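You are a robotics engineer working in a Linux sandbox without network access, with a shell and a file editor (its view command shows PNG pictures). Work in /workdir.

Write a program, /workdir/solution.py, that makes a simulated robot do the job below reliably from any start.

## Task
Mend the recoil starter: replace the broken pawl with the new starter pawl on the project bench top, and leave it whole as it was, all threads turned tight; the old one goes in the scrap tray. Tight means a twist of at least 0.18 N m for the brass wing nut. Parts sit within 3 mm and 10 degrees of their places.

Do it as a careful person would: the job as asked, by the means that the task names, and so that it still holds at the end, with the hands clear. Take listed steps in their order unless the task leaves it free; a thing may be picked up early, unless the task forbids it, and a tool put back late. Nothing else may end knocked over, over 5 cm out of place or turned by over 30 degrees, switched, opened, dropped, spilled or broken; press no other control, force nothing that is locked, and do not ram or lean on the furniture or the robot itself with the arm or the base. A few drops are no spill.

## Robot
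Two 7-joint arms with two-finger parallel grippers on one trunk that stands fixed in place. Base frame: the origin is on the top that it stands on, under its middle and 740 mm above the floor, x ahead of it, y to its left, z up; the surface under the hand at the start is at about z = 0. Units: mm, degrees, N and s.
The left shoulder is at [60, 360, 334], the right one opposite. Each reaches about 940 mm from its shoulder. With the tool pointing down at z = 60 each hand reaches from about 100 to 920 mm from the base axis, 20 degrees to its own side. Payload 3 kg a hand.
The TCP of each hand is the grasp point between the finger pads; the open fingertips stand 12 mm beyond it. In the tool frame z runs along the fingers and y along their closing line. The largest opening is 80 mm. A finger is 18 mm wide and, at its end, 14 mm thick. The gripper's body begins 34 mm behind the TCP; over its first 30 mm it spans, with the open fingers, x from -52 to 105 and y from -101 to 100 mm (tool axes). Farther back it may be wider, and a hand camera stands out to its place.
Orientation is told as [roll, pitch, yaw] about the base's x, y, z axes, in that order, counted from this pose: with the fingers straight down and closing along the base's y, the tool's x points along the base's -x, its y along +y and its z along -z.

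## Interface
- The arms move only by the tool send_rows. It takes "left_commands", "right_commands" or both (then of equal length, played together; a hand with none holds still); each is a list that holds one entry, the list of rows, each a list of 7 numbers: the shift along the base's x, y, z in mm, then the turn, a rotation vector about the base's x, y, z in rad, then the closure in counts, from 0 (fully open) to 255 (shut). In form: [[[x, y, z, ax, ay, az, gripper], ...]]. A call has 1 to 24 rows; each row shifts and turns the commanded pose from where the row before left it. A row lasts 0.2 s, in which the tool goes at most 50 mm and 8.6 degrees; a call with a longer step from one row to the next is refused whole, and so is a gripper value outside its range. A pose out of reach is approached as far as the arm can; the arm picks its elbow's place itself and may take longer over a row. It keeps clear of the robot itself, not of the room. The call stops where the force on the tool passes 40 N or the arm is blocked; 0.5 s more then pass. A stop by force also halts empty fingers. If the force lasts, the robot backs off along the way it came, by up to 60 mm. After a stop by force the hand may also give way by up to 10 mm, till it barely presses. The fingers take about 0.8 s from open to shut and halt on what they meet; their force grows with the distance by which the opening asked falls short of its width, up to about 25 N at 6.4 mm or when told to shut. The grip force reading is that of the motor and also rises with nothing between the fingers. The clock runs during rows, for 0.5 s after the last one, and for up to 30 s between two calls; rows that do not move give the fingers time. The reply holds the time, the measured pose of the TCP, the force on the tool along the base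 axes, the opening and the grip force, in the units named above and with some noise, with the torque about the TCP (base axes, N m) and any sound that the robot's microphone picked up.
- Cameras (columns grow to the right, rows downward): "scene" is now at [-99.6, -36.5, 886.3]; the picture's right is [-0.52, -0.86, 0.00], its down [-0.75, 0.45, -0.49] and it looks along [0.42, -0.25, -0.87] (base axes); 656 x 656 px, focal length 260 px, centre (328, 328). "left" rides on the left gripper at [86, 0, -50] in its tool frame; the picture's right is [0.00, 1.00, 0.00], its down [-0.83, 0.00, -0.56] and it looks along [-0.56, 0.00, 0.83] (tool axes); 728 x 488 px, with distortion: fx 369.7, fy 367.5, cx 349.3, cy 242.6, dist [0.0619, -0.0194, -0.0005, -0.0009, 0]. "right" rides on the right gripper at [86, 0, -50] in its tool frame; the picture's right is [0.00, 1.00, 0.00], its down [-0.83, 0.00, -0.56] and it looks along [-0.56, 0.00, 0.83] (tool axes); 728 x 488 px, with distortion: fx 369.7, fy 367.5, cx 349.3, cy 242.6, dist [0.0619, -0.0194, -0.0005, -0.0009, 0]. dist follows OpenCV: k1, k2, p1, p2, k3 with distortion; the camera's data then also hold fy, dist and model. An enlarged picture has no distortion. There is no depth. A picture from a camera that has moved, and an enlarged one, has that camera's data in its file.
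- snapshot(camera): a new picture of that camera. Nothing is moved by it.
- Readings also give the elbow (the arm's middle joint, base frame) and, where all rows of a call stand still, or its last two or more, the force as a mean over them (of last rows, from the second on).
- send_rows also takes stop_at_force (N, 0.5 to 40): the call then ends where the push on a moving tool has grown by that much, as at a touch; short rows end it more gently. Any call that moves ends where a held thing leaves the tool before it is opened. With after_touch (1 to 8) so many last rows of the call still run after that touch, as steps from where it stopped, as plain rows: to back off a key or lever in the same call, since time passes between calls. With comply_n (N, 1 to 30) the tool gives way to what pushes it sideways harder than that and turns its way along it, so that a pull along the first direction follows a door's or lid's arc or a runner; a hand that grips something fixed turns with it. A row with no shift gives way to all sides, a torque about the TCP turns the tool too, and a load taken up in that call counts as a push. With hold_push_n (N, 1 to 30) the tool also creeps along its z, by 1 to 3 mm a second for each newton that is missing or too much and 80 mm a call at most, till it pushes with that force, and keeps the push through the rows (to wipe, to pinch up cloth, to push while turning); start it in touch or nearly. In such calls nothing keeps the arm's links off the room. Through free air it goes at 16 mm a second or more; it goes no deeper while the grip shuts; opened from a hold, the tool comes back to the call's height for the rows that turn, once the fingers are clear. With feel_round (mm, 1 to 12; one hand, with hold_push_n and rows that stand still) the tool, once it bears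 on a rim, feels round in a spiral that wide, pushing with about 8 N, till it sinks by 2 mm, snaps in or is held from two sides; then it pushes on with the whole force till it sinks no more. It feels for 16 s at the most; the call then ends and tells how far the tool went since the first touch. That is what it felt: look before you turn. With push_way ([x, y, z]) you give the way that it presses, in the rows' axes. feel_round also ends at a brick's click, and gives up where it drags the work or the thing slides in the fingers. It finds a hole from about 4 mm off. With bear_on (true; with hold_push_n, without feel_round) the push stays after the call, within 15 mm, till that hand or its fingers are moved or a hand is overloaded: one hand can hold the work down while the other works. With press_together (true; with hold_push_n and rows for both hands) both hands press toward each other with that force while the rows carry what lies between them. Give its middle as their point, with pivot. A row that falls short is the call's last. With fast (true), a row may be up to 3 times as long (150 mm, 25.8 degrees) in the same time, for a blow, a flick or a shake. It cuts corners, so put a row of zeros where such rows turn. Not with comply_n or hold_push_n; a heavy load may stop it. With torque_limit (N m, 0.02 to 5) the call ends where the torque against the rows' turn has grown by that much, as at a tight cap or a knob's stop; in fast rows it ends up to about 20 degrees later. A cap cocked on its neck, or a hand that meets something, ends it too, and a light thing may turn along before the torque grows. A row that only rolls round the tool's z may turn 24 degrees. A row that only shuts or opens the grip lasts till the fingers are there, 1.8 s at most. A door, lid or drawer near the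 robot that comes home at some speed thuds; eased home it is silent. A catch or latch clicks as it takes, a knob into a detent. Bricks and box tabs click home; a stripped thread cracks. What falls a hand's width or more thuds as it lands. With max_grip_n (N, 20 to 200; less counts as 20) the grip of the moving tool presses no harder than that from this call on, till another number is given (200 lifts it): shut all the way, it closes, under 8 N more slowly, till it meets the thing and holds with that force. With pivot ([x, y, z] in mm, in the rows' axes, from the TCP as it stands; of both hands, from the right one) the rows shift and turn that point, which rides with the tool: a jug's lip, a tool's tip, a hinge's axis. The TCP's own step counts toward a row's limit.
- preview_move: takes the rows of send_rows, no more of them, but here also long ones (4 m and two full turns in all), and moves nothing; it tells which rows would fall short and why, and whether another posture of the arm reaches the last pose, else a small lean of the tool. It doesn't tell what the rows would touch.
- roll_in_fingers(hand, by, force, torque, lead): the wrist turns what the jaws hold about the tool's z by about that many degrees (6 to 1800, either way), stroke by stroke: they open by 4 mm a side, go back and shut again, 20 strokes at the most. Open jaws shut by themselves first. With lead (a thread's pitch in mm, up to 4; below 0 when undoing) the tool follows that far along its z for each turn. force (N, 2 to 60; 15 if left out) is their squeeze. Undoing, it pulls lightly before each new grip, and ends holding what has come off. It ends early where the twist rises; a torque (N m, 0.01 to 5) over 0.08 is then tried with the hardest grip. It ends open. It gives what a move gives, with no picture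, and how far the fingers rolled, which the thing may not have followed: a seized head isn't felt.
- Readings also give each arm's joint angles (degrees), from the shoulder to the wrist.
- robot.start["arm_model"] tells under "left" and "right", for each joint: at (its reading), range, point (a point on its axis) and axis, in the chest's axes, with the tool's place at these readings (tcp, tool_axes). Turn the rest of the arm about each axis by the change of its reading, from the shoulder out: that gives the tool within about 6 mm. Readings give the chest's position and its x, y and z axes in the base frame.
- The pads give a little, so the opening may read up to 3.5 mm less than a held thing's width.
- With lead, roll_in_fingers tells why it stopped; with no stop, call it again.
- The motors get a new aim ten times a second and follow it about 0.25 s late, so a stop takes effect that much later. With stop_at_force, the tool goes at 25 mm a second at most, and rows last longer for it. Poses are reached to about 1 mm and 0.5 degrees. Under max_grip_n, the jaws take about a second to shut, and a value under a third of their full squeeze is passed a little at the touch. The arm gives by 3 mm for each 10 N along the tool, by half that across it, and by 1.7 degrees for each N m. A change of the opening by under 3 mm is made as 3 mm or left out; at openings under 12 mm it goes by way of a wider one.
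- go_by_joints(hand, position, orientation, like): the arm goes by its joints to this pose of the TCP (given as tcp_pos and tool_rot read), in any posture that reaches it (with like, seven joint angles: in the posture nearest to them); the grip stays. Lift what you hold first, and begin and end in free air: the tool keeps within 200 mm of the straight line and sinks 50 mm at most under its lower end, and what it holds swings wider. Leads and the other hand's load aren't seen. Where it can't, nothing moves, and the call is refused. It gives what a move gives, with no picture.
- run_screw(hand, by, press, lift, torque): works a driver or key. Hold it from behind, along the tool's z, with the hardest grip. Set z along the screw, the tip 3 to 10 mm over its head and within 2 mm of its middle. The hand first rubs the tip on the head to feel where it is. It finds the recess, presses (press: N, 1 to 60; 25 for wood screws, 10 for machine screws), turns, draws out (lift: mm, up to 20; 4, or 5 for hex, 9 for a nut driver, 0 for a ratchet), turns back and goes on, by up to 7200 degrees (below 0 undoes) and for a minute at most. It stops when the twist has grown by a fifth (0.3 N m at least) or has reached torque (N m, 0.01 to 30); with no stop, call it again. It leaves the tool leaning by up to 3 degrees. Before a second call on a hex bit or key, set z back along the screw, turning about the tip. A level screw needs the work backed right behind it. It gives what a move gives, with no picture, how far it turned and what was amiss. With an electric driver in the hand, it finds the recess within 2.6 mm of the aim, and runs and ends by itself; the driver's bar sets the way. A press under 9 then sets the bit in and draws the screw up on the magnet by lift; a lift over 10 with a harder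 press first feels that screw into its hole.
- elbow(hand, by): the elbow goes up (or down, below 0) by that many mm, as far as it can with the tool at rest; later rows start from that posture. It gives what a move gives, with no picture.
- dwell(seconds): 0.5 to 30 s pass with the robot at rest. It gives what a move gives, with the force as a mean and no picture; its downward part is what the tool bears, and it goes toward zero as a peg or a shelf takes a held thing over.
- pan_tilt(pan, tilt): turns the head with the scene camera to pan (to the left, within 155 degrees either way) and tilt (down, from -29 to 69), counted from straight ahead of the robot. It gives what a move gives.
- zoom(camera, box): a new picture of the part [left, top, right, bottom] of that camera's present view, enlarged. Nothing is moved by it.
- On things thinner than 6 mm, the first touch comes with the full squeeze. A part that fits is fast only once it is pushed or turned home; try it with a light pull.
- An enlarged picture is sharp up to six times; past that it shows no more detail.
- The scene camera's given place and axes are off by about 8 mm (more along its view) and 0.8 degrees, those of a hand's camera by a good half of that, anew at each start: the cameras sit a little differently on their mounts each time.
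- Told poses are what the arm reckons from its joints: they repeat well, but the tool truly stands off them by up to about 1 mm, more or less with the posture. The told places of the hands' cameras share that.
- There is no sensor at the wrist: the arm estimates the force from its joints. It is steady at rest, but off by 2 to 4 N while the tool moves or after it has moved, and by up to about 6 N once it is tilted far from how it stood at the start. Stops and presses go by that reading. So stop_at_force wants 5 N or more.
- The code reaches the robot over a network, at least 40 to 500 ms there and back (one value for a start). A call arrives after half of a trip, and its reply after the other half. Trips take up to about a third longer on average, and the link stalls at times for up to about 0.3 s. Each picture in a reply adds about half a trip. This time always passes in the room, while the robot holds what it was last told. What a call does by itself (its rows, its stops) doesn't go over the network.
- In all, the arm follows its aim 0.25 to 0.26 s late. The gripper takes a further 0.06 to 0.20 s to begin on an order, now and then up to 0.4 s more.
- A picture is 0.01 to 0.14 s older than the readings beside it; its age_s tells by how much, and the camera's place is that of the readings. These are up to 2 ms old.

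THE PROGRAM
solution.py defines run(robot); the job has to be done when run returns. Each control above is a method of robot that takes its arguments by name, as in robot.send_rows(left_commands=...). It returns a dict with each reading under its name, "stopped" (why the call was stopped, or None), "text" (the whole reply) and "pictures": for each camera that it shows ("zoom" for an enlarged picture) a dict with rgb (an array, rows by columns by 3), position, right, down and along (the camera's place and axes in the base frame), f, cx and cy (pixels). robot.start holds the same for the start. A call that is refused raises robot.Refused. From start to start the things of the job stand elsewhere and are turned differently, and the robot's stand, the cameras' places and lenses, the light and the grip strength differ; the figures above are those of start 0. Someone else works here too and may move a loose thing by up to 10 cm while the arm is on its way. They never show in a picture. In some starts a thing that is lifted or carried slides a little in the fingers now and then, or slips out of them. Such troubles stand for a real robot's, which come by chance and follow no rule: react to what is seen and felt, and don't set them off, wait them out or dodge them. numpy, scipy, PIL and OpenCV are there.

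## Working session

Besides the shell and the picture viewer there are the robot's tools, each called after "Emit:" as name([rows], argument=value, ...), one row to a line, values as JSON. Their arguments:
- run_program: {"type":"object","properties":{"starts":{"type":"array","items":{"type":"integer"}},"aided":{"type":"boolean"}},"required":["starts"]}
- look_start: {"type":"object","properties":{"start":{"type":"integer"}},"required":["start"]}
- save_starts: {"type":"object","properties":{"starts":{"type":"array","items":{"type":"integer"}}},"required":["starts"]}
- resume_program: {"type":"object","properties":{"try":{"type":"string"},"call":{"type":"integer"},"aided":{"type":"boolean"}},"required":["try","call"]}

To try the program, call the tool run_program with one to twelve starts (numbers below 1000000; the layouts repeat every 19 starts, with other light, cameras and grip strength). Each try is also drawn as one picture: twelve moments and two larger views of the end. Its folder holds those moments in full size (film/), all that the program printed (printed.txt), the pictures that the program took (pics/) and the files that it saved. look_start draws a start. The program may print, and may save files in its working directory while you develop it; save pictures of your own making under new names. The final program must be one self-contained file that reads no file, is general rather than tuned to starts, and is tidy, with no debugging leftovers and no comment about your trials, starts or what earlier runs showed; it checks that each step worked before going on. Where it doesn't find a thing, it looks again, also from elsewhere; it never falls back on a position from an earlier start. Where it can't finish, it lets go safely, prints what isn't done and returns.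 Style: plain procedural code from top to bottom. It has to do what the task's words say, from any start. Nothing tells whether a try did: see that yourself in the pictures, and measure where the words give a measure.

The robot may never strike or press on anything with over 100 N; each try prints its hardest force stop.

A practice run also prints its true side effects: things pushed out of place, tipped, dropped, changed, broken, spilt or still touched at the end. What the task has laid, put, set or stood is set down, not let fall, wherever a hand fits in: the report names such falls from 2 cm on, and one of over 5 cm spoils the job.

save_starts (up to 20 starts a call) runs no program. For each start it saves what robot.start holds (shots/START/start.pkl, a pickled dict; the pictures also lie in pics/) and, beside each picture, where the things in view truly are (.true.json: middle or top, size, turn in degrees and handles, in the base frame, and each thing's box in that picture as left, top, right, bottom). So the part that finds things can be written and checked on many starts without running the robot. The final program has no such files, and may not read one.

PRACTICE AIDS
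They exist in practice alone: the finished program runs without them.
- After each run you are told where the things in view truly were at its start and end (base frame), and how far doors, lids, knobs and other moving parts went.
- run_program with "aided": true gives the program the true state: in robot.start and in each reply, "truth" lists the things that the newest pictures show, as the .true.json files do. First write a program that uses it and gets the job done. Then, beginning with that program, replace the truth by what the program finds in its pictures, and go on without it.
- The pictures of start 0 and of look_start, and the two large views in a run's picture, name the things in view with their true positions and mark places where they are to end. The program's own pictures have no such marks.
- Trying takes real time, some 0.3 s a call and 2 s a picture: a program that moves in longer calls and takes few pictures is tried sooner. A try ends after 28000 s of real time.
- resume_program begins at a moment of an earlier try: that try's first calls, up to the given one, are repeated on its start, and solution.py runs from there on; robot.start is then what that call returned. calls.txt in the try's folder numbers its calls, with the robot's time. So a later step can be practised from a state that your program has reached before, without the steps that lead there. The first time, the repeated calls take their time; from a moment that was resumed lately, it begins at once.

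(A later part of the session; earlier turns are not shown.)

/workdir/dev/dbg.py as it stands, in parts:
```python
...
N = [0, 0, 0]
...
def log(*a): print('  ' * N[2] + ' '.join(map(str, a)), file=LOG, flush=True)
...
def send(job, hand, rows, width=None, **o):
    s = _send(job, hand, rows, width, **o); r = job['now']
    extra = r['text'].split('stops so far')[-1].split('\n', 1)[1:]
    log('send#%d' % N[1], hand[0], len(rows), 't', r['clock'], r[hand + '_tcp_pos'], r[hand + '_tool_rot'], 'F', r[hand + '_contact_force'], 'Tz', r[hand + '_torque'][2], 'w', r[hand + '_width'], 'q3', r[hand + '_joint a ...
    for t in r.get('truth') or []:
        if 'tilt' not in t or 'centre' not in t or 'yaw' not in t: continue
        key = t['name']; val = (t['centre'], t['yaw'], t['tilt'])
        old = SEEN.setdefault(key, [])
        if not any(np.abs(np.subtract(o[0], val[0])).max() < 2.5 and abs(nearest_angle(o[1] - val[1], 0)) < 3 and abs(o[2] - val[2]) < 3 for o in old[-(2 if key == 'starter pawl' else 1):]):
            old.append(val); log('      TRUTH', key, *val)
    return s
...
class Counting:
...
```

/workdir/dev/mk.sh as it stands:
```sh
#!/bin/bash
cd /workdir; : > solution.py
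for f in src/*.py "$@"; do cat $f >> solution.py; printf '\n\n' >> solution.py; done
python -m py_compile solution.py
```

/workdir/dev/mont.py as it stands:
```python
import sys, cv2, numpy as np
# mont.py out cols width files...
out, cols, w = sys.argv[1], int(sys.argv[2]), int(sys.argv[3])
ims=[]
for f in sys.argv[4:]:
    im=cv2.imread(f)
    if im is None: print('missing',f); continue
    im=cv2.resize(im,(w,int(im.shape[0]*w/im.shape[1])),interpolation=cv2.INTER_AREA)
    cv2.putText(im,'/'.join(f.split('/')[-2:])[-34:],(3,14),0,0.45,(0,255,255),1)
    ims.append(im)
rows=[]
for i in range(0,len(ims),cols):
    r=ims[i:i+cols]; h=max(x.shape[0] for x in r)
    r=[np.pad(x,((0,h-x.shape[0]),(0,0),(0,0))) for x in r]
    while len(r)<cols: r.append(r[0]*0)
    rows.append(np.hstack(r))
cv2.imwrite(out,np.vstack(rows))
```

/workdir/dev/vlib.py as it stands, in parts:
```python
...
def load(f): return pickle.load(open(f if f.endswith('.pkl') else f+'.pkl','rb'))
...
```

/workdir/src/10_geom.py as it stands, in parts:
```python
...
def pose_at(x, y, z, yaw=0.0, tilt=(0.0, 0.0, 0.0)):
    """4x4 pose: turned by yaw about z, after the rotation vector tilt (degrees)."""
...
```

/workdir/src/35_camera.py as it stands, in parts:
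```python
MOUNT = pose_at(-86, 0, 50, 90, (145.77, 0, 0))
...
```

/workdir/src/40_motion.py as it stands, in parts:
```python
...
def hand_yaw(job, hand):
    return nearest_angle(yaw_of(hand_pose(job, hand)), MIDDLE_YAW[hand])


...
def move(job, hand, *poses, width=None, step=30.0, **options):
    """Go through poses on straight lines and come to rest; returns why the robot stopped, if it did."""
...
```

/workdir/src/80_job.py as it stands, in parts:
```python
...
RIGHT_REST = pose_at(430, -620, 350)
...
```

View /workdir/runs/018_start0/film.png

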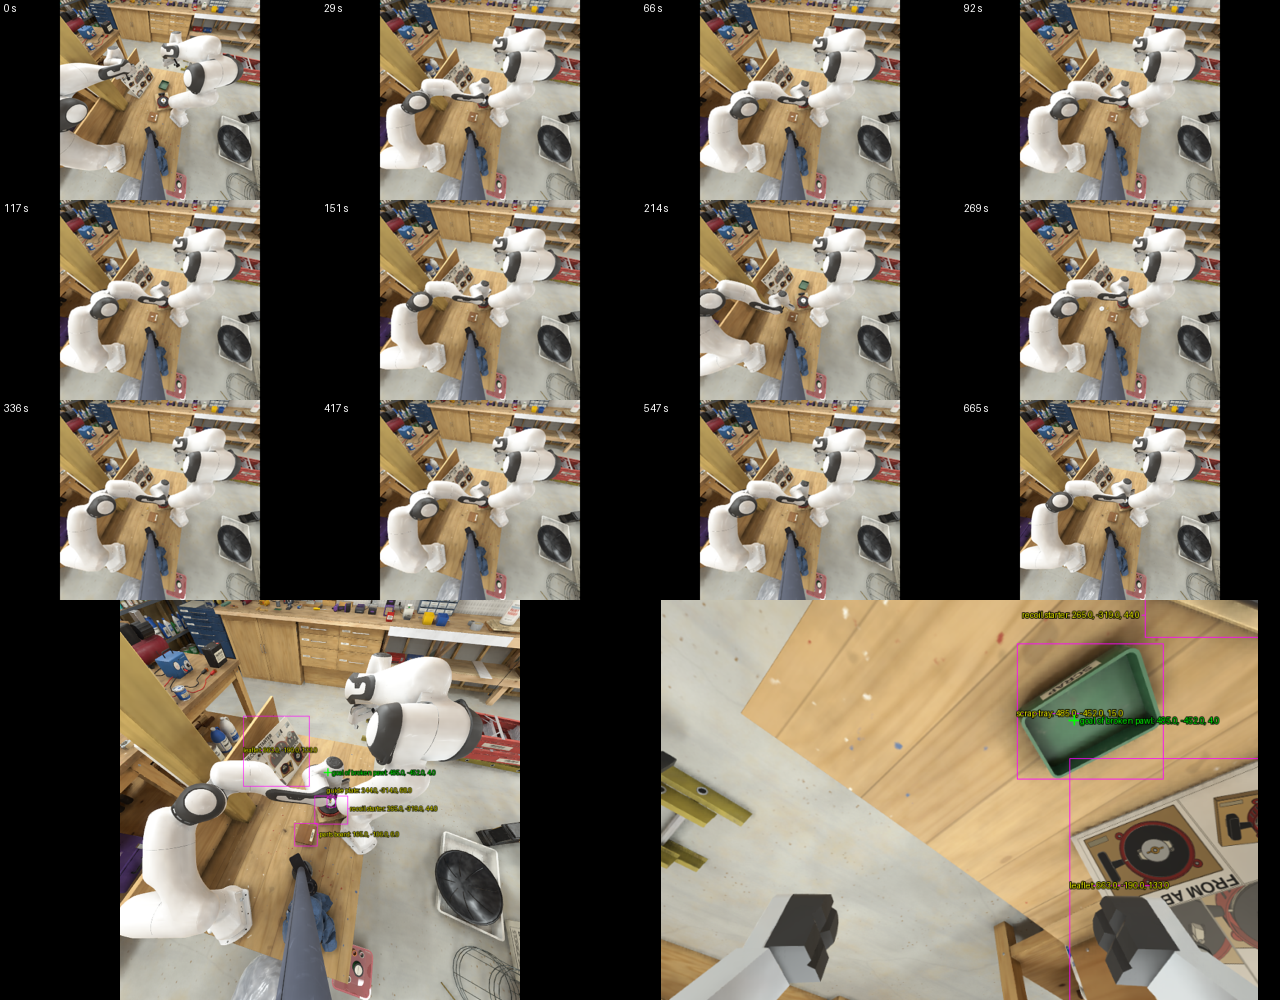

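```bash
cd /workdir && python - <<'E'
import pickle,json,glob,numpy as np
np.set_printoptions(precision=1,suppress=True,linewidth=200)
for s in range(19):
    d={}
    for f in glob.glob(f'shots/{s}/pics/*.true.json'):
        j=json.load(open(f))
        for t in (j if isinstance(j,list) else j.get('things',[])):
            d[t['name']]=t
    p=d.get('guide plate') or d.get('brass wing nut')
    st=pickle.load(open(f'shots/{s}/start.pkl','rb'))
    if p:
        c=np.array(p['centre'][:2]); v=c-[60,-360]
        print(s,c,p['yaw'],'dist',round(np.hypot(*v)),'dir',round(np.degrees(np.arctan2(v[1],v[0]))), 'L', st['left_tcp_pos'],st['left_joint angles'], 'R',st['right_tcp_pos'],st['right_joint angles'])
    else: print(s,list(d), 'L', st['left_tcp_pos'],st['left_joint angles'], 'R',st['right_tcp_pos'],st['right_joint angles'])
st=pickle.load(open('shots/0/start.pkl','rb'))
print(json.dumps(st['arm_model'],default=lambda a:np.array(a).tolist()))
E
cat dev/e8.py; cat dev/e7.py | head -40
```

```text
0 [ 257. -300.] -21.0 dist 206 dir 17 L [557.1, -54.5, 302.1] [37.0, 18.6, 3.2, 98.0, -1.2, 63.4, 40.6] R [442.4, -496.1, 339.5] [-19.4, -25.1, -0.2, 143.2, -0.1, 61.9, -19.5]
1 [ 362. -216.] -74.0 dist 335 dir 25 L [550.0, -104.5, 322.2] [40.4, 23.1, 3.7, 88.4, -1.5, 68.6, 44.4] R [409.8, -532.4, 254.8] [-26.2, -21.4, 0.0, 153.5, 0.0, 47.9, -26.2]
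2 [ 383. -185.] -68.0 dist 367 dir 28 L [520.2, -57.5, 349.2] [37.6, 12.1, 5.1, 100.3, -1.1, 67.7, 43.0] R [411.2, -444.3, 290.7] [-15.4, -30.6, 2.0, 155.2, 1.2, 55.4, -14.4]
3 [ 287. -297.] -68.0 dist 236 dir 16 L [582.1, -68.2, 329.7] [41.9, 22.8, -3.0, 87.6, 1.2, 69.6, 38.6] R [396.5, -417.2, 273.2] [-13.3, -33.2, 3.9, 159.9, 2.5, 53.3, -11.7]
4 [ 368. -179.] -42.0 dist 357 dir 30 L [553.5, -83.3, 324.8] [37.5, 20.7, 5.2, 91.6, -2.0, 67.7, 43.1] R [377.3, -406.6, 268.3] [-12.3, -37.4, 4.2, 163.5, 3.2, 53.9, -10.9]
5 [ 340. -306.] -72.0 dist 285 dir 11 L [549.5, -108.5, 322.1] [40.6, 23.5, 3.7, 87.7, -1.4, 68.7, 44.5] R [433.1, -542.1, 324.7] [-25.8, -22.6, -0.2, 143.4, -0.1, 59.2, -25.9]
6 [ 371. -220.] -47.0 dist 341 dir 24 L [541.2, -46.5, 360.9] [35.6, 13.3, 5.1, 96.9, -1.3, 69.8, 41.0] R [435.7, -547.5, 361.0] [-25.0, -23.6, -1.4, 138.8, -0.6, 64.7, -25.9]
7 [ 364. -239.] -44.0 dist 327 dir 22 L [410.5, -7.3, 270.3] [42.3, -2.5, 4.1, 131.2, 0.2, 51.3, 46.2] R [380.5, -509.9, 353.9] [-24.5, -36.0, -0.5, 149.5, -0.3, 66.6, -24.8]
8 [ 363. -205.] -28.0 dist 340 dir 27 L [410.4, -5.0, 286.2] [36.3, -4.1, 9.8, 130.5, 0.9, 53.6, 45.6] R [376.6, -552.6, 258.4] [-33.9, -25.5, 2.7, 156.4, 1.5, 49.1, -32.5]
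9 [ 305. -297.] -52.0 dist 253 dir 14 L [410.1, -14.4, 331.7] [41.3, -5.9, 5.5, 125.4, 0.7, 60.4, 46.4] R [376.6, -552.4, 312.1] [-32.0, -30.4, 0.7, 151.8, 0.4, 58.5, -31.6]
10 [ 269. -282.] -64.0 dist 223 dir 20 L [550.1, -104.3, 308.4] [40.2, 23.6, 3.9, 89.6, -1.7, 66.8, 44.4] R [426.5, -518.3, 337.8] [-23.2, -26.2, -0.1, 144.5, -0.1, 61.9, -23.3]
11 [ 406. -179.] -51.0 dist 390 dir 28 L [476.2, -92.3, 360.7] [11.5, 13.3, 39.4, 100.6, -8.9, 69.3, 53.3] R [353.2, -503.8, 302.8] [-30.0, -39.2, 4.0, 159.2, 2.6, 59.8, -28.4]
12 [ 353. -215.] -48.0 dist 327 dir 26 L [411.0, 0.2, 291.2] [40.6, -5.0, 5.1, 130.8, 0.5, 54.1, 45.3] R [451.1, -485.6, 347.8] [-17.4, -24.6, -0.3, 141.6, -0.1, 63.0, -17.6]
13 [ 327. -250.] -67.0 dist 289 dir 22 L [555.9, -64.3, 316.6] [37.8, 19.0, 3.1, 95.3, -1.1, 65.8, 41.2] R [358.0, -526.0, 316.1] [-32.6, -36.7, 3.4, 155.6, 2.2, 61.2, -31.3]
14 [ 306. -276.] -2.0 dist 260 dir 19 L [527.2, -71.3, 360.6] [40.0, 14.4, 3.0, 95.3, -0.8, 70.3, 43.2] R [408.8, -428.5, 320.0] [-11.4, -34.1, 0.2, 153.3, 0.2, 60.6, -11.3]
15 [ 266. -297.] -62.0 dist 215 dir 17 L [410.1, -20.4, 351.7] [41.8, -6.1, 5.4, 122.7, 0.6, 63.4, 46.9] R [379.0, -462.3, 275.9] [-20.9, -34.9, 3.2, 160.6, 2.2, 54.3, -19.6]
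16 [ 424. -244.] -36.0 dist 382 dir 18 L [612.1, -85.7, 319.6] [38.9, 30.3, 0.0, 77.5, 0.0, 72.2, 38.9] R [358.8, -536.9, 261.6] [-34.2, -30.8, 3.7, 159.9, 2.5, 50.8, -32.6]
17 [ 351. -223.] -17.0 dist 322 dir 25 L [584.9, -30.1, 280.4] [69.1, 25.4, -37.9, 97.5, 17.2, 63.0, 26.0] R [417.8, -537.7, 278.0] [-27.9, -21.9, 1.5, 150.2, 0.6, 51.7, -26.9]
18 [ 267. -314.] -34.0 dist 212 dir 13 L [559.7, -107.8, 324.5] [39.8, 24.9, 4.2, 85.3, -1.9, 69.9, 44.2] R [393.7, -476.1, 326.6] [-19.6, -34.7, 0.4, 152.7, 0.3, 62.1, -19.4]
{"left": {"at": [36.96, 18.64, 3.24, 97.98, -1.16, 63.42, 40.56], "range": [[-164.0, 164.0], [-99.0, 99.0], [-164.0, 164.0], [6.0, 174.0], [-164.0, 164.0], [-33.0, 179.0], [-209.0, 119.0]], "point": [[60.0, 360.0, 0.0], [60.0, 360.0, 0.0], [140.7, 299.3, 299.5], [200.3, 248.6, 273.1], [490.3, 2.7, 175.1], [490.3, 2.7, 175.1], [557.2, -54.5, 68.1]], "axis": [[0.0, 0.0, -1.0], [0.6012, 0.7991, 0.0], [-0.2554, 0.1921, -0.9476], [0.6431, 0.7656, -0.0181], [-0.6796, 0.5813, 0.4475], [0.6501, 0.7599, 0.0001], [0.0, -0.0001, 1.0]], "slides": [false, false, false, false, false, false, false], "tcp": [557.2, -54.5, -31.9], "tool_axes": [[-1.0, -0.0003, 0.0], [-0.0003, 1.0, 0.0001], [0.0, 0.0001, -1.0]]}, "right": {"at": [-19.38, -25.05, -0.19, 143.21, -0.1, 61.94, -19.52], "range": [[-164.0, 164.0], [-99.0, 99.0], [-164.0, 164.0], [6.0, 174.0], [-164.0, 164.0], [-33.0, 179.0], [-209.0, 119.0]], "point": [[60.0, -360.0, 0.0], [60.0, -360.0, 0.0], [-66.2, -315.6, 286.3], [4.2, -340.7, 321.2], [360.0, -466.8, 212.8], [360.0, -466.8, 212.8], [442.7, -496.2, 105.6]], "axis": [[0.0, 0.0, 1.0], [0.3319, 0.9433, 0.0], [-0.3994, 0.1405, 0.9059], [0.3346, 0.9423, 0.0014], [0.8311, -0.2944, -0.4719], [0.3339, 0.9426, -0.0001], [-0.0017, 0.0005, -1.0]], "slides": [false, false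, false, false, false, false, false], "tcp": [442.6, -496.1, 5.6], "tool_axes": [[-1.0, -0.0003, 0.0017], [-0.0003, 1.0, 0.0005], [-0.0017, 0.0005, -1.0]]}}
def run(robot):
    job = new_job(robot); L = 'left'
    job['mount'] = dict(left=np.array(STATE['mount']), right=MOUNT); st = np.array(STATE['st']); job['width'][L] = 0
    send(job, L, [STILL]*3); B(job)
    def line_():
        r = job['now']; print(r['left_tool_rot'][2], r['left_tcp_pos'], r['left_contact_force'], r['left_torque'][2], r['left_width'], truth(job, 'brass wing nut')[0]['yaw'], truth(job, 'recoil starter')[0]['yaw'], r['text'].split('stops so far')[1][4:])
    for j in range(16):
        send(job, L, [[0, 0, 0, 0, 0, -np.radians(4)]]); line_()
        if truth(job, 'recoil starter')[0]['yaw'] < -50: break
    look(job, L, hand_pose(job, L)[:3, 3] - (0, 0, 8), 24)
    for j in range(3):
        send(job, L, [STILL] * 3); line_()
    grip(job, L, 46); line_()
    send(job, L, [STILL] * 3); line_()
def screened(v, shape, pose):
    return dict(v, screens=v['screens'] + placed(shape, np.linalg.inv(v['frame']) @ pose))
def fetch(job, shape, pose, g, width, half):
    L = 'left'
    G = pose @ g
    move(job, L, pose_at(*G[:2, 3], 125, yaw_of(G)), raised(G, 35), width=width)
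    v = look(job, L, pose[:3, 3] + (0, 0, 5), half)
    pose, a = refine([v], shape, pose, (5, 5, .5, 8), (4, 3, 2, 1, .6, .6)); show(v, (shape, pose)); print('found', pp(pose), a)
    G = pose @ g
    move(job, L, raised(G, 10)); settle(job, L, raised(G, 10), 0.4)
    move(job, L, G, step=2, stop_at_force=6); grip(job, L, 0); B(job, 'shut')
    held = np.linalg.inv(hand_pose(job, L)) @ pose
    move(job, L, raised(G, 15)); 
    return inhand(job, shape, held, half)
def inhand(job, shape, held, half, scr=None):
    L = 'left'; H = hand_pose(job, L)
    v = look(job, L, (H @ held)[:3, 3] + (0, 0, 5), half)
    if scr: v = screened(v, *scr)
    p, a = refine([v], shape, H @ held, (3, 3, 1, 8, 3, 3)); show(v, (shape, p)); print('held', pp(held), pp(np.linalg.inv(H) @ p), round(a, 2))
    return np.linalg.inv(H) @ p
def run(robot):
    job = new_job(robot); L = 'left'
    S = STATE
    job['mount'] = dict(left=np.array(S['mount']), right=MOUNT); st = np.array(S['st']); job['width'][L] = 36
    send(job, L, [STILL]); B(job)
    OPEN = HOUSING + SPINDLE + placed(PAWL, SEATS[1]) + placed(EMPTY_SEAT, SEATS[0])
    g = pose_at(-2.09, 10.06, 14.5, 11.7)
    held = fetch(job, PAWL, pose_at(185, -107, 12, -35) @ pose_at(0, -10, 0), g, 44, 24)
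    seat = st @ SEATS[0]
    G = seat @ np.linalg.inv(held); G = pose_at(*G[:3, 3], yaw_of(G))
    H = hand_pose(job, L)
    move(job, L, pose_at(*H[:2, 3], 120, yaw_of(H)), raised(G, 55)); 
    v = look(job, L); st2, a = refine([v], OPEN, st); show(v, (OPEN, st2)); print(pp(st), pp(st2), a)
    move(job, L, raised(G, 14))
    held = inhand(job, PAWL, held, 24, (SPINDLE, st))
    v = look(job, L); st2, a = refine([v], OPEN, st); show(v, (OPEN, st2)); print(pp(st), pp(st2), a)
    G = seat @ np.linalg.inv(held); print(pp(G))
    settle(job, L, raised(G, 13)); B(job, 'settled')
    for k in range(3):
        s = send(job, L, [[0, 0, -1.25, 0, 0, 0]] * 4, stop_at_force=6); B(job, 'down'); tr(job, 'starter pawl')
```

```bash
cd /workdir && python - <<'E'
s=open('dev/dbg.py').read()
old=s[s.index("    extra = r['text']"):s.index("    for t in r.get('truth')")]
new='''    extra = [l for l in r['text'].split('\\n') if l.strip() and not any(l.startswith(k) for k in ('left_', 'right_', 'clock', 'chest', 'head pan', 'stops so far'))]
    log('send#%d' % N[1], hand[0], len(rows), 't', r['clock'], r[hand + '_tcp_pos'], r[hand + '_tool_rot'], 'F', r[hand + '_contact_force'], 'Tz', r[hand + '_torque'][2], 'w', r[hand + '_width'], 'q3', r[hand + '_joint angles'][2], 'el', r[hand + '_elbow'], ('!! ' + ' / '.join(extra)[:200]) if extra else '')
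'''
open('dev/dbg.py','w').write(s.replace(old,new))
E
cat > dev/p1.py <<'E'
def fk(robot, hand, q):
    m = robot.start['arm_model'][hand]
    T = np.eye(4)
    for a, p, ax, v in zip(m['at'], m['point'], m['axis'], q):
        R = Rotation.from_rotvec(np.array(ax) * (v - a), degrees=True).as_matrix()
        M = np.eye(4); M[:3, :3] = R; M[:3, 3] = np.array(p) - R @ p
        T = T @ M
    P = np.eye(4); P[:3, :3] = np.array(m['tool_axes']).T @ np.diag([-1, 1, -1]); P[:3, 3] = m['tcp']
    P = T @ P; P[2, 3] += 334
    return P
def park(job, q):
    P = fk(job['robot'], 'right', q)
    try:
        job['now'] = job['robot'].go_by_joints(hand='right', position=P[:3, 3].tolist(), orientation=Rotation.from_matrix(P[:3, :3]).as_euler('xyz', degrees=True).tolist(), like=list(q))
        log('parked', q, job['now']['right_joint angles'], job['now']['right_tcp_pos'], job['now']['right_tool_rot'], job['now']['stopped'])
    except job['robot'].Refused as e: log('refused', q, e)
def set_elbow(job, hand, q3=None):
    now = job["now"]
    joints = np.array(now[hand + "_joint angles"])
    swing = (-5 - 0.18 * hand_yaw(job, hand) if q3 is None else q3) - joints[2]
    like = joints + swing * np.array([-1, 0, 1, 0, -0.8, 0, 0.5])
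    try:
        job["now"] = job["robot"].go_by_joints(hand=hand, position=now[hand + "_tcp_pos"], orientation=now[hand + "_tool_rot"], like=like.tolist())
        log('elbow', joints, like, job['now']['left_joint angles'], job['now']['left_elbow'])
    except job["robot"].Refused as e: log('refused', e)
def run(robot):
    robot = Counting(robot)
    job = {"robot": robot, "now": robot.start, "starter": None, "board": None, "twists": [],
           "mount": {"left": MOUNT, "right": MOUNT}, "width": {"left": 48, "right": 80},
           "held": {"left": None, "right": None}, "at": {}, "on": {}}
    x, y = [t for t in robot.start['truth'] if t['name'] == 'guide plate'][0]['centre'][:2]
    job['starter'] = pose_at(x, y, 0)
    move(job, 'right', RIGHT_REST)
    move(job, "left", pose_at(350, -120, 300))
    move(job, "left", pose_at(320, -130, 250, -70))
    for q in ([17, -25, -65, 125, -25, 70, -50], [17, -50, -50, 125, -40, 85, -40], [-35, -25, 0, 125, 0, 80, -35], [-110, -10, 0, 135, 0, 55, -100]):
        park(job, q)
        set_elbow(job, 'left')
        move(job, 'left', pose_at(x, y, 190, -60))
        move(job, 'left', pose_at(x, y, 130, -60))
        set_elbow(job, 'left')
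        move(job, 'left', pose_at(x, y, 90, -60), step=5)
        for yaw in -120, -165, -200, -110, -60, -20, 15, -60:
            if move(job, 'left', pose_at(x, y, 90, yaw)): break
        robot.snapshot(camera='scene')
        move(job, 'left', pose_at(x, y, 190, -60))
        move(job, "left", pose_at(320, -130, 250, -70))
E
dev/mk.sh dev/dbg.py dev/p1.py
```

```text
(no output)
```

Emit:
run_program(starts=[0], aided=true)

```text
start 0: the program ran to its end; ended at 142 s after 66 calls; force stops 0; side effects: none; picture: runs/019_start0/film.png
truly, at the start (base frame, mm): recoil starter middle [277.0, -308.0, 44.0], turned -21.0 degrees; guide plate middle [257.0, -300.0, 68.0], turned -21.0 degrees; starter pawl middle [169.0, -102.0, 18.0], turned -44.0 degrees; scrap tray inside top [485.0, -452.0, 4.0], turned -55.0 degrees; leaflet middle [663.0, -190.0, 133.0], turned -57.0 degrees; scrap tray middle [485.0, -452.0, 15.0], turned -55.0 degrees
truly, at the end (base frame, mm): recoil starter middle [277.0, -308.0, 44.0], turned -21.0 degrees; guide plate middle [257.0, -300.0, 68.0], turned -21.0 degrees; starter pawl middle [169.0, -102.0, 18.0], turned -44.0 degrees; scrap tray inside top [485.0, -452.0, 4.0], turned -55.0 degrees; parts board middle [165.0, -106.0, 6.0], turned -44.0 degrees; leaflet middle [663.0, -190.0, 133.0], turned -57.0 degrees; scrap tray middle [485.0, -452.0, 15.0], turned -55.0 degrees
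```

```bash
cd /workdir && cut -c1-330 runs/019_start0/log.txt | grep -v TRUTH; ls runs/019_start0/pics; python dev/mont.py /tmp/m.png 2 656 runs/019_start0/pics/*scene*.png
```

```text
send#1 r 6 t 1.9 [430.1, -619.8, 350.2] [0.1, 0.1, 0.0] F [0.7, 0.9, -0.4] Tz -0.08 w 80.0 q3 -9.9 el [38.0, -366.1, 660.0] !! right joints allow a turn about the tool's z of: [160.0, -220.0]
send#2 l 9 t 4.5 [349.9, -119.9, 299.4] [0.0, 0.0, 0.0] F [1.1, -1.0, 1.3] Tz -0.11 w 48.1 q3 12.0 el [117.8, 273.0, 642.9] !! left joints allow a turn about the tool's z of: [270.0, -60.0]
send#3 l 10 t 7.3 [320.4, -130.5, 249.6] [0.2, 0.0, -70.2] F [1.3, -3.3, 1.0] Tz -0.06 w 48.1 q3 17.1 el [125.0, 260.0, 637.9] !! left joints allow a turn about the tool's z of: [200.0, -120.0]
parked [17, -25, -65, 125, -25, 70, -50] [17.2, -25.2, -65.1, 125.0, -25.3, 70.1, -49.7] [338.6, -764.8, 351.7] [1.1, 1.7, 14.0] None
elbow [ 45.3   7.   17.1 122.9  -3.   50.4  -5.9] [ 54.78   7.     7.62 122.9    4.59  50.4  -10.64] [52.2, 6.8, 10.0, 122.9, -1.8, 50.4, -6.7] [120.8, 257.9, 638.1]
send#6 l 8 t 13.6 [256.2, -299.8, 189.8] [0.0, 0.3, -60.0] F [1.1, -1.6, 2.9] Tz -0.02 w 48.1 q3 8.6 el [146.0, 134.0, 553.1] !! left joints allow a turn about the tool's z of: [250.0, -110.0]
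send#7 l 3 t 15.0 [257.1, -300.3, 130.6] [0.2, -0.3, -60.1] F [-0.4, -1.1, 2.4] Tz -0.1 w 48.1 q3 8.1 el [152.9, 116.9, 531.0] !! left joints allow a turn about the tool's z of: [250.0, -110.0]
elbow [66.5 38.3  8.1 93.8 -7.1 48.2 17.5] [68.78 38.3   5.82 93.8  -5.27 48.2  16.36] [68.0, 38.2, 6.3, 93.9, -5.6, 48.1, 16.7] [149.0, 116.1, 531.9]
send#9 l 10 t 19.0 [257.5, -300.3, 90.2] [0.2, -0.3, -60.0] F [0.9, -2.9, 3.9] Tz -0.04 w 48.1 q3 6.1 el [154.1, 102.9, 513.0] !! left joints allow a turn about the tool's z of: [250.0, -60.0]
send#10 l 9 t 21.6 [256.4, -300.7, 90.6] [-0.1, 0.4, -120.1] F [-0.3, -2.8, 1.2] Tz -0.1 w 48.1 q3 17.8 el [182.7, 112.2, 507.1] !! left joints allow a turn about the tool's z of: [190.0, -120.0]
send#11 l 7 t 23.9 [257.1, -299.5, 89.5] [0.0, -0.2, -165.1] F [-0.3, -0.2, 2.3] Tz -0.07 w 48.1 q3 26.4 el [206.9, 121.0, 501.0] !! left joints allow a turn about the tool's z of: [140.0, -160.0]
send#12 l 6 t 25.9 [257.1, -299.9, 89.7] [0.0, -0.1, 160.2] F [0.1, -1.5, 0.7] Tz -0.07 w 48.1 q3 32.4 el [223.1, 126.1, 494.0] !! left joints allow a turn about the tool's z of: [110.0, -200.0]
send#13 l 13 t 29.4 [257.0, -299.8, 89.7] [-0.2, -0.1, -110.2] F [0.7, -1.1, 1.5] Tz -0.13 w 48.1 q3 15.8 el [179.0, 111.0, 509.1] !! left joints allow a turn about the tool's z of: [200.0, -110.0]
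send#14 l 8 t 31.8 [257.0, -300.2, 90.1] [0.0, 0.4, -60.0] F [-1.8, -0.7, 2.9] Tz 0.01 w 48.1 q3 6.9 el [156.0, 103.0, 512.0] !! left joints allow a turn about the tool's z of: [250.0, -60.0]
send#15 l 7 t 34.1 [256.9, -300.1, 89.6] [0.0, 0.0, -20.0] F [1.5, -2.0, 2.7] Tz -0.11 w 48.1 q3 -0.3 el [137.1, 98.0, 513.0] !! left joints allow a turn about the tool's z of: [290.0, -20.0]
send#16 l 6 t 35.7 [256.9, -300.4, 90.7] [0.4, -0.2, 2.4] F [-0.7, -1.6, 2.3] Tz -0.15 w 48.1 q3 -4.5 el [125.9, 95.0, 513.1] !! left hand out of reach, approached as far as the arm can: row 4 (row 4: the arm would meet the robot's body; short by 0.0 mm and 6.0 degrees) / left joints allow a turn about the tool's z of: [310.0, 
send#17 l 9 t 38.3 [256.5, -299.8, 89.7] [-0.2, -0.1, -60.1] F [1.3, -0.6, 3.0] Tz -0.01 w 48.1 q3 6.7 el [155.0, 103.8, 513.0] !! left joints allow a turn about the tool's z of: [250.0, -60.0]
send#19 l 5 t 40.5 [257.6, -299.3, 190.5] [-0.2, -0.1, -60.0] F [1.9, -2.6, 0.0] Tz -0.1 w 48.1 q3 8.1 el [145.0, 134.9, 555.0] !! left joints allow a turn about the tool's z of: [250.0, -110.0]
send#20 l 8 t 42.9 [319.1, -130.8, 249.7] [-0.1, 0.3, -69.6] F [-0.8, -1.0, 2.5] Tz -0.01 w 48.1 q3 8.3 el [120.0, 257.0, 638.1] !! left joints allow a turn about the tool's z of: [200.0, -120.0]
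parked [17, -50, -50, 125, -40, 85, -40] [15.6, -49.0, -49.5, 125.2, -38.9, 83.9, -40.9] [314.8, -723.5, 463.8] [-7.7, -3.0, 18.4] None
elbow [ 54.    6.9   8.3 122.7  -1.2  50.8  -6.6] [ 54.77   6.9    7.53 122.7   -0.58  50.8   -6.99] [54.0, 6.9, 8.3, 122.7, -1.2, 50.8, -6.6] [120.0, 257.0, 638.1]
send#23 l 8 t 48.2 [256.6, -300.3, 189.6] [0.1, 0.0, -60.0] F [1.7, 1.5, 3.2] Tz -0.07 w 48.1 q3 10.1 el [148.9, 135.1, 553.1] !! left joints allow a turn about the tool's z of: [250.0, -110.0]
send#24 l 3 t 49.6 [257.4, -299.9, 130.4] [0.0, -0.1, -60.0] F [0.7, -0.6, 1.4] Tz -0.13 w 48.1 q3 8.1 el [153.1, 117.2, 530.9] !! left joints allow a turn about the tool's z of: [250.0, -110.0]
elbow [66.4 38.3  8.1 93.8 -6.8 48.3 17.3] [68.7  38.3   5.8  93.8  -4.96 48.3  16.15] [66.4, 38.3, 8.1, 93.8, -6.8, 48.3, 17.4] [153.1, 117.2, 530.9]
send#26 l 10 t 53.5 [257.6, -299.8, 89.8] [0.1, -0.1, -60.0] F [0.9, -0.8, 2.8] Tz 0.01 w 48.1 q3 6.4 el [155.0, 103.1, 512.9] !! left joints allow a turn about the tool's z of: [250.0, -60.0]
send#27 l 9 t 56.1 [256.7, -299.8, 89.8] [-0.1, 0.1, -120.0] F [0.5, -0.1, 1.8] Tz -0.09 w 48.1 q3 18.1 el [185.0, 113.0, 506.7] !! left joints allow a turn about the tool's z of: [190.0, -120.0]
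send#28 l 7 t 58.4 [257.2, -299.6, 89.8] [-0.4, 0.1, -164.9] F [0.9, -1.7, 1.0] Tz 0.04 w 48.1 q3 26.3 el [206.1, 120.2, 500.1] !! left joints allow a turn about the tool's z of: [140.0, -160.0]
send#29 l 6 t 60.4 [257.0, -300.3, 89.7] [0.4, -0.1, 160.0] F [1.1, -3.1, 1.9] Tz -0.04 w 48.1 q3 32.7 el [224.0, 126.9, 493.0] !! left joints allow a turn about the tool's z of: [110.0, -200.0]
send#30 l 13 t 63.8 [257.4, -301.0, 89.5] [-0.4, -0.1, -110.1] F [1.6, -3.5, 1.4] Tz -0.06 w 48.1 q3 16.1 el [179.9, 110.9, 508.2] !! left joints allow a turn about the tool's z of: [200.0, -110.0]
send#31 l 8 t 66.2 [256.6, -299.4, 90.4] [0.2, 0.2, -59.9] F [-0.8, -0.3, 2.2] Tz -0.08 w 48.1 q3 6.9 el [156.2, 104.0, 513.0] !! left joints allow a turn about the tool's z of: [250.0, -60.0]
send#32 l 6 t 68.2 [256.5, -300.2, 90.0] [0.0, -0.2, -20.0] F [3.4, 0.3, 2.3] Tz 0.01 w 48.1 q3 -0.2 el [137.1, 98.0, 513.9] !! left joints allow a turn about the tool's z of: [290.0, -20.0]
send#33 l 6 t 69.9 [257.0, -300.2, 89.9] [-0.1, -0.1, 4.5] F [0.7, -1.5, 1.2] Tz -0.13 w 48.1 q3 -4.6 el [125.9, 94.8, 512.9] !! left hand out of reach, approached as far as the arm can: row 4 (row 4: the arm would meet the robot's body; short by 0.0 mm and 4.0 degrees) / left joints allow a turn about the tool's z of: [310.0, 
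send#34 l 10 t 72.7 [257.3, -300.4, 90.5] [0.0, 0.4, -60.3] F [0.2, -2.1, 1.9] Tz -0.17 w 48.1 q3 6.9 el [156.0, 103.0, 511.9] !! left joints allow a turn about the tool's z of: [250.0, -60.0]
send#36 l 5 t 74.9 [257.0, -299.4, 189.8] [0.2, -0.2, -59.7] F [0.8, -2.3, -0.1] Tz 0.01 w 48.1 q3 8.0 el [145.0, 134.2, 553.9] !! left joints allow a turn about the tool's z of: [250.0, -110.0]
send#37 l 8 t 77.3 [319.8, -130.6, 249.6] [0.0, 0.0, -70.1] F [1.3, -1.2, 1.6] Tz -0.09 w 48.1 q3 8.4 el [120.1, 257.1, 638.0] !! left joints allow a turn about the tool's z of: [200.0, -120.0]
parked [-35, -25, 0, 125, 0, 80, -35] [-34.8, -25.0, -0.2, 124.9, 0.0, 80.2, -35.0] [405.3, -601.9, 463.0] [0.1, 0.1, 0.0] None
elbow [ 53.8   6.8   8.4 122.9  -1.3  50.4  -7.1] [ 54.58   6.8    7.62 122.9   -0.67  50.4   -7.49] [53.8, 6.8, 8.4, 122.9, -1.3, 50.4, -7.1] [120.1, 257.1, 638.0]
send#40 l 8 t 84.7 [256.9, -299.8, 190.1] [0.3, 0.0, -60.1] F [-0.5, -2.5, 2.3] Tz -0.06 w 48.1 q3 49.2 el [237.9, 159.9, 521.0] !! left joints allow a turn about the tool's z of: [250.0, -10.0]
send#41 l 4 t 86.6 [257.1, -299.8, 129.8] [-0.4, 0.2, -60.0] F [0.3, -1.5, 4.1] Tz -0.07 w 48.1 q3 51.2 el [261.9, 152.2, 483.9] !! left joints allow a turn about the tool's z of: [250.0, -10.0]
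refused it found no way there; nothing moved
send#43 l 9 t 89.5 [256.5, -300.1, 90.2] [-0.1, -0.3, -60.0] F [1.3, -1.6, 1.9] Tz -0.12 w 48.1 q3 48.1 el [264.1, 142.0, 465.9] !! left joints allow a turn about the tool's z of: [250.0, -60.0]
send#44 l 9 t 92.3 [257.6, -300.0, 89.9] [0.4, 0.0, -120.0] F [0.4, 0.4, 4.9] Tz -0.04 w 48.1 q3 53.6 el [277.9, 148.1, 452.1] !! left joints allow a turn about the tool's z of: [190.0, -120.0]
send#45 l 7 t 94.5 [256.9, -300.3, 89.6] [-0.1, 0.1, -164.9] F [0.6, -1.3, 2.1] Tz -0.13 w 48.1 q3 58.3 el [289.1, 152.1, 437.8] !! left joints allow a turn about the tool's z of: [150.0, -160.0]
send#46 l 6 t 97.3 [254.8, -301.5, 94.8] [0.2, 0.4, 177.0] F [0.8, -0.3, 0.6] Tz -0.12 w 48.1 q3 55.9 el [281.9, 149.0, 448.9] !! left joints allow a turn about the tool's z of: [50.0, -90.0] / the left forearm leant on something, up to 52 N / hardest press of base, trunk or arm so far: 50 N / stopped in row 4 (left hand): the a
send#48 l 17 t 102.0 [256.5, -300.0, 190.2] [0.0, -0.1, -59.8] F [1.5, -2.3, 1.8] Tz -0.02 w 48.1 q3 49.8 el [240.1, 160.9, 519.9] !! left joints allow a turn about the tool's z of: [20.0, -10.0] / hardest press of base, trunk or arm so far: 50 N
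send#49 l 8 t 104.5 [320.1, -129.8, 249.1] [0.2, 0.1, -70.2] F [1.5, -5.8, 3.6] Tz -0.05 w 48.1 q3 72.8 el [205.9, 299.1, 620.1] !! left joints allow a turn about the tool's z of: [240.0, -120.0] / hardest press of base, trunk or arm so far: 50 N
parked [-110, -10, 0, 135, 0, 55, -100] [-105.8, -9.9, -4.1, 134.9, -0.9, 55.1, -99.4] [-103.6, -807.3, 299.3] [0.1, 0.0, -10.0] None
elbow [ -7.3  21.2  72.8 121.9 -25.3  54.4   9.6] [ 57.86  21.2    7.64 121.9   26.83  54.4  -22.98] [61.9, 6.8, 0.3, 122.8, -0.4, 50.5, -7.9] [115.9, 254.1, 637.9]
send#52 l 8 t 113.0 [263.4, -281.6, 196.9] [-0.1, 0.0, -61.1] F [0.0, 1.0, 1.5] Tz -0.13 w 48.1 q3 1.6 el [132.1, 143.9, 568.1] !! left hand out of reach, approached as far as the arm can: row 7 (row 7: the arm would meet the other arm; short by 20.0 mm and 1.0 degrees) / left joints allow a turn about the tool's z of: [250.0, 0
send#53 l 4 t 114.6 [257.1, -299.1, 129.5] [0.2, -0.1, -59.8] F [0.6, -1.8, 1.8] Tz -0.11 w 48.1 q3 1.7 el [138.1, 113.0, 532.0] !! left joints allow a turn about the tool's z of: [250.0, -80.0] / hardest press of base, trunk or arm so far: 50 N
elbow [72.  38.   1.7 94.1 -1.7 47.9 14.7] [67.94 38.    5.76 94.1  -4.95 47.9  16.73] [67.6, 38.1, 6.8, 94.1, -5.9, 48.0, 17.2] [149.8, 116.0, 531.9]
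send#55 l 9 t 118.5 [257.3, -299.7, 89.6] [0.2, -0.1, -59.8] F [-0.2, -2.3, 1.4] Tz -0.03 w 48.1 q3 6.5 el [155.0, 104.1, 512.9] !! left joints allow a turn about the tool's z of: [250.0, -60.0] / hardest press of base, trunk or arm so far: 50 N
send#56 l 9 t 121.1 [257.7, -299.6, 89.9] [-0.2, 0.2, -120.3] F [1.5, -2.7, 2.1] Tz -0.17 w 48.1 q3 18.3 el [186.0, 113.0, 507.0] !! left joints allow a turn about the tool's z of: [190.0, -120.0] / hardest press of base, trunk or arm so far: 50 N
send#57 l 7 t 123.3 [256.7, -300.7, 89.5] [0.1, 0.1, -165.0] F [0.3, -0.9, 1.1] Tz -0.04 w 48.1 q3 26.5 el [207.1, 120.1, 500.1] !! left joints allow a turn about the tool's z of: [150.0, -160.0] / hardest press of base, trunk or arm so far: 50 N
send#58 l 6 t 125.4 [257.0, -300.1, 90.1] [-0.1, -0.1, 160.1] F [0.6, -1.5, 2.3] Tz 0.02 w 48.1 q3 32.7 el [223.0, 126.0, 492.9] !! left joints allow a turn about the tool's z of: [110.0, -200.0] / hardest press of base, trunk or arm so far: 50 N
send#59 l 13 t 128.8 [256.5, -300.1, 89.9] [0.0, -0.2, -109.9] F [1.2, -2.4, 1.7] Tz -0.1 w 48.1 q3 16.3 el [179.9, 111.9, 509.1] !! left joints allow a turn about the tool's z of: [200.0, -110.0] / hardest press of base, trunk or arm so far: 50 N
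send#60 l 8 t 131.2 [258.0, -300.1, 90.5] [-0.1, 0.0, -60.1] F [2.4, 0.2, 2.8] Tz 0.02 w 48.1 q3 7.5 el [158.2, 103.9, 512.1] !! left joints allow a turn about the tool's z of: [250.0, -110.0] / hardest press of base, trunk or arm so far: 50 N
send#61 l 7 t 133.4 [256.7, -299.9, 89.6] [0.1, 0.3, -20.2] F [-0.9, -1.1, 1.2] Tz -0.15 w 48.1 q3 0.4 el [139.0, 97.8, 513.0] !! left joints allow a turn about the tool's z of: [290.0, -20.0] / hardest press of base, trunk or arm so far: 50 N
send#62 l 6 t 135.1 [257.0, -299.5, 90.4] [-0.1, 0.1, 2.9] F [-1.1, -0.7, 2.2] Tz -0.08 w 48.1 q3 -3.8 el [128.0, 96.1, 514.2] !! left hand out of reach, approached as far as the arm can: row 4 (row 4: the arm would meet the robot's body; short by 0.0 mm and 5.0 degrees) / left joints allow a turn about the tool's z of: [310.0, 
send#63 l 9 t 137.7 [257.2, -301.0, 89.8] [0.2, -0.1, -60.2] F [0.8, -0.8, 0.8] Tz -0.11 w 48.1 q3 6.8 el [155.0, 102.9, 512.0] !! left joints allow a turn about the tool's z of: [250.0, -60.0] / hardest press of base, trunk or arm so far: 50 N
send#65 l 5 t 139.8 [257.2, -299.9, 176.6] [0.2, -0.1, -60.0] F [1.3, -2.9, 1.6] Tz -0.12 w 48.1 q3 8.0 el [146.9, 129.9, 549.2] !! left hand out of reach, approached as far as the arm can: row 4 (row 4: the arm would meet the other arm; short by 14.0 mm and 0.0 degrees) / left joints allow a turn about the tool's z of: [150.0, 
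send#66 l 8 t 142.1 [319.5, -129.5, 249.7] [-0.1, 0.1, -69.9] F [2.4, -0.7, 2.4] Tz -0.16 w 48.1 q3 8.6 el [120.1, 258.2, 638.3] !! left joints allow a turn about the tool's z of: [200.0, -120.0] / hardest press of base, trunk or arm so far: 50 N
000_left.json
000_left.png
000_right.json
000_right.png
000_scene.json
000_scene.png
024_scene.json
024_scene.png
046_scene.json
046_scene.png
061_scene.json
061_scene.png
083_scene.json
083_scene.png
```

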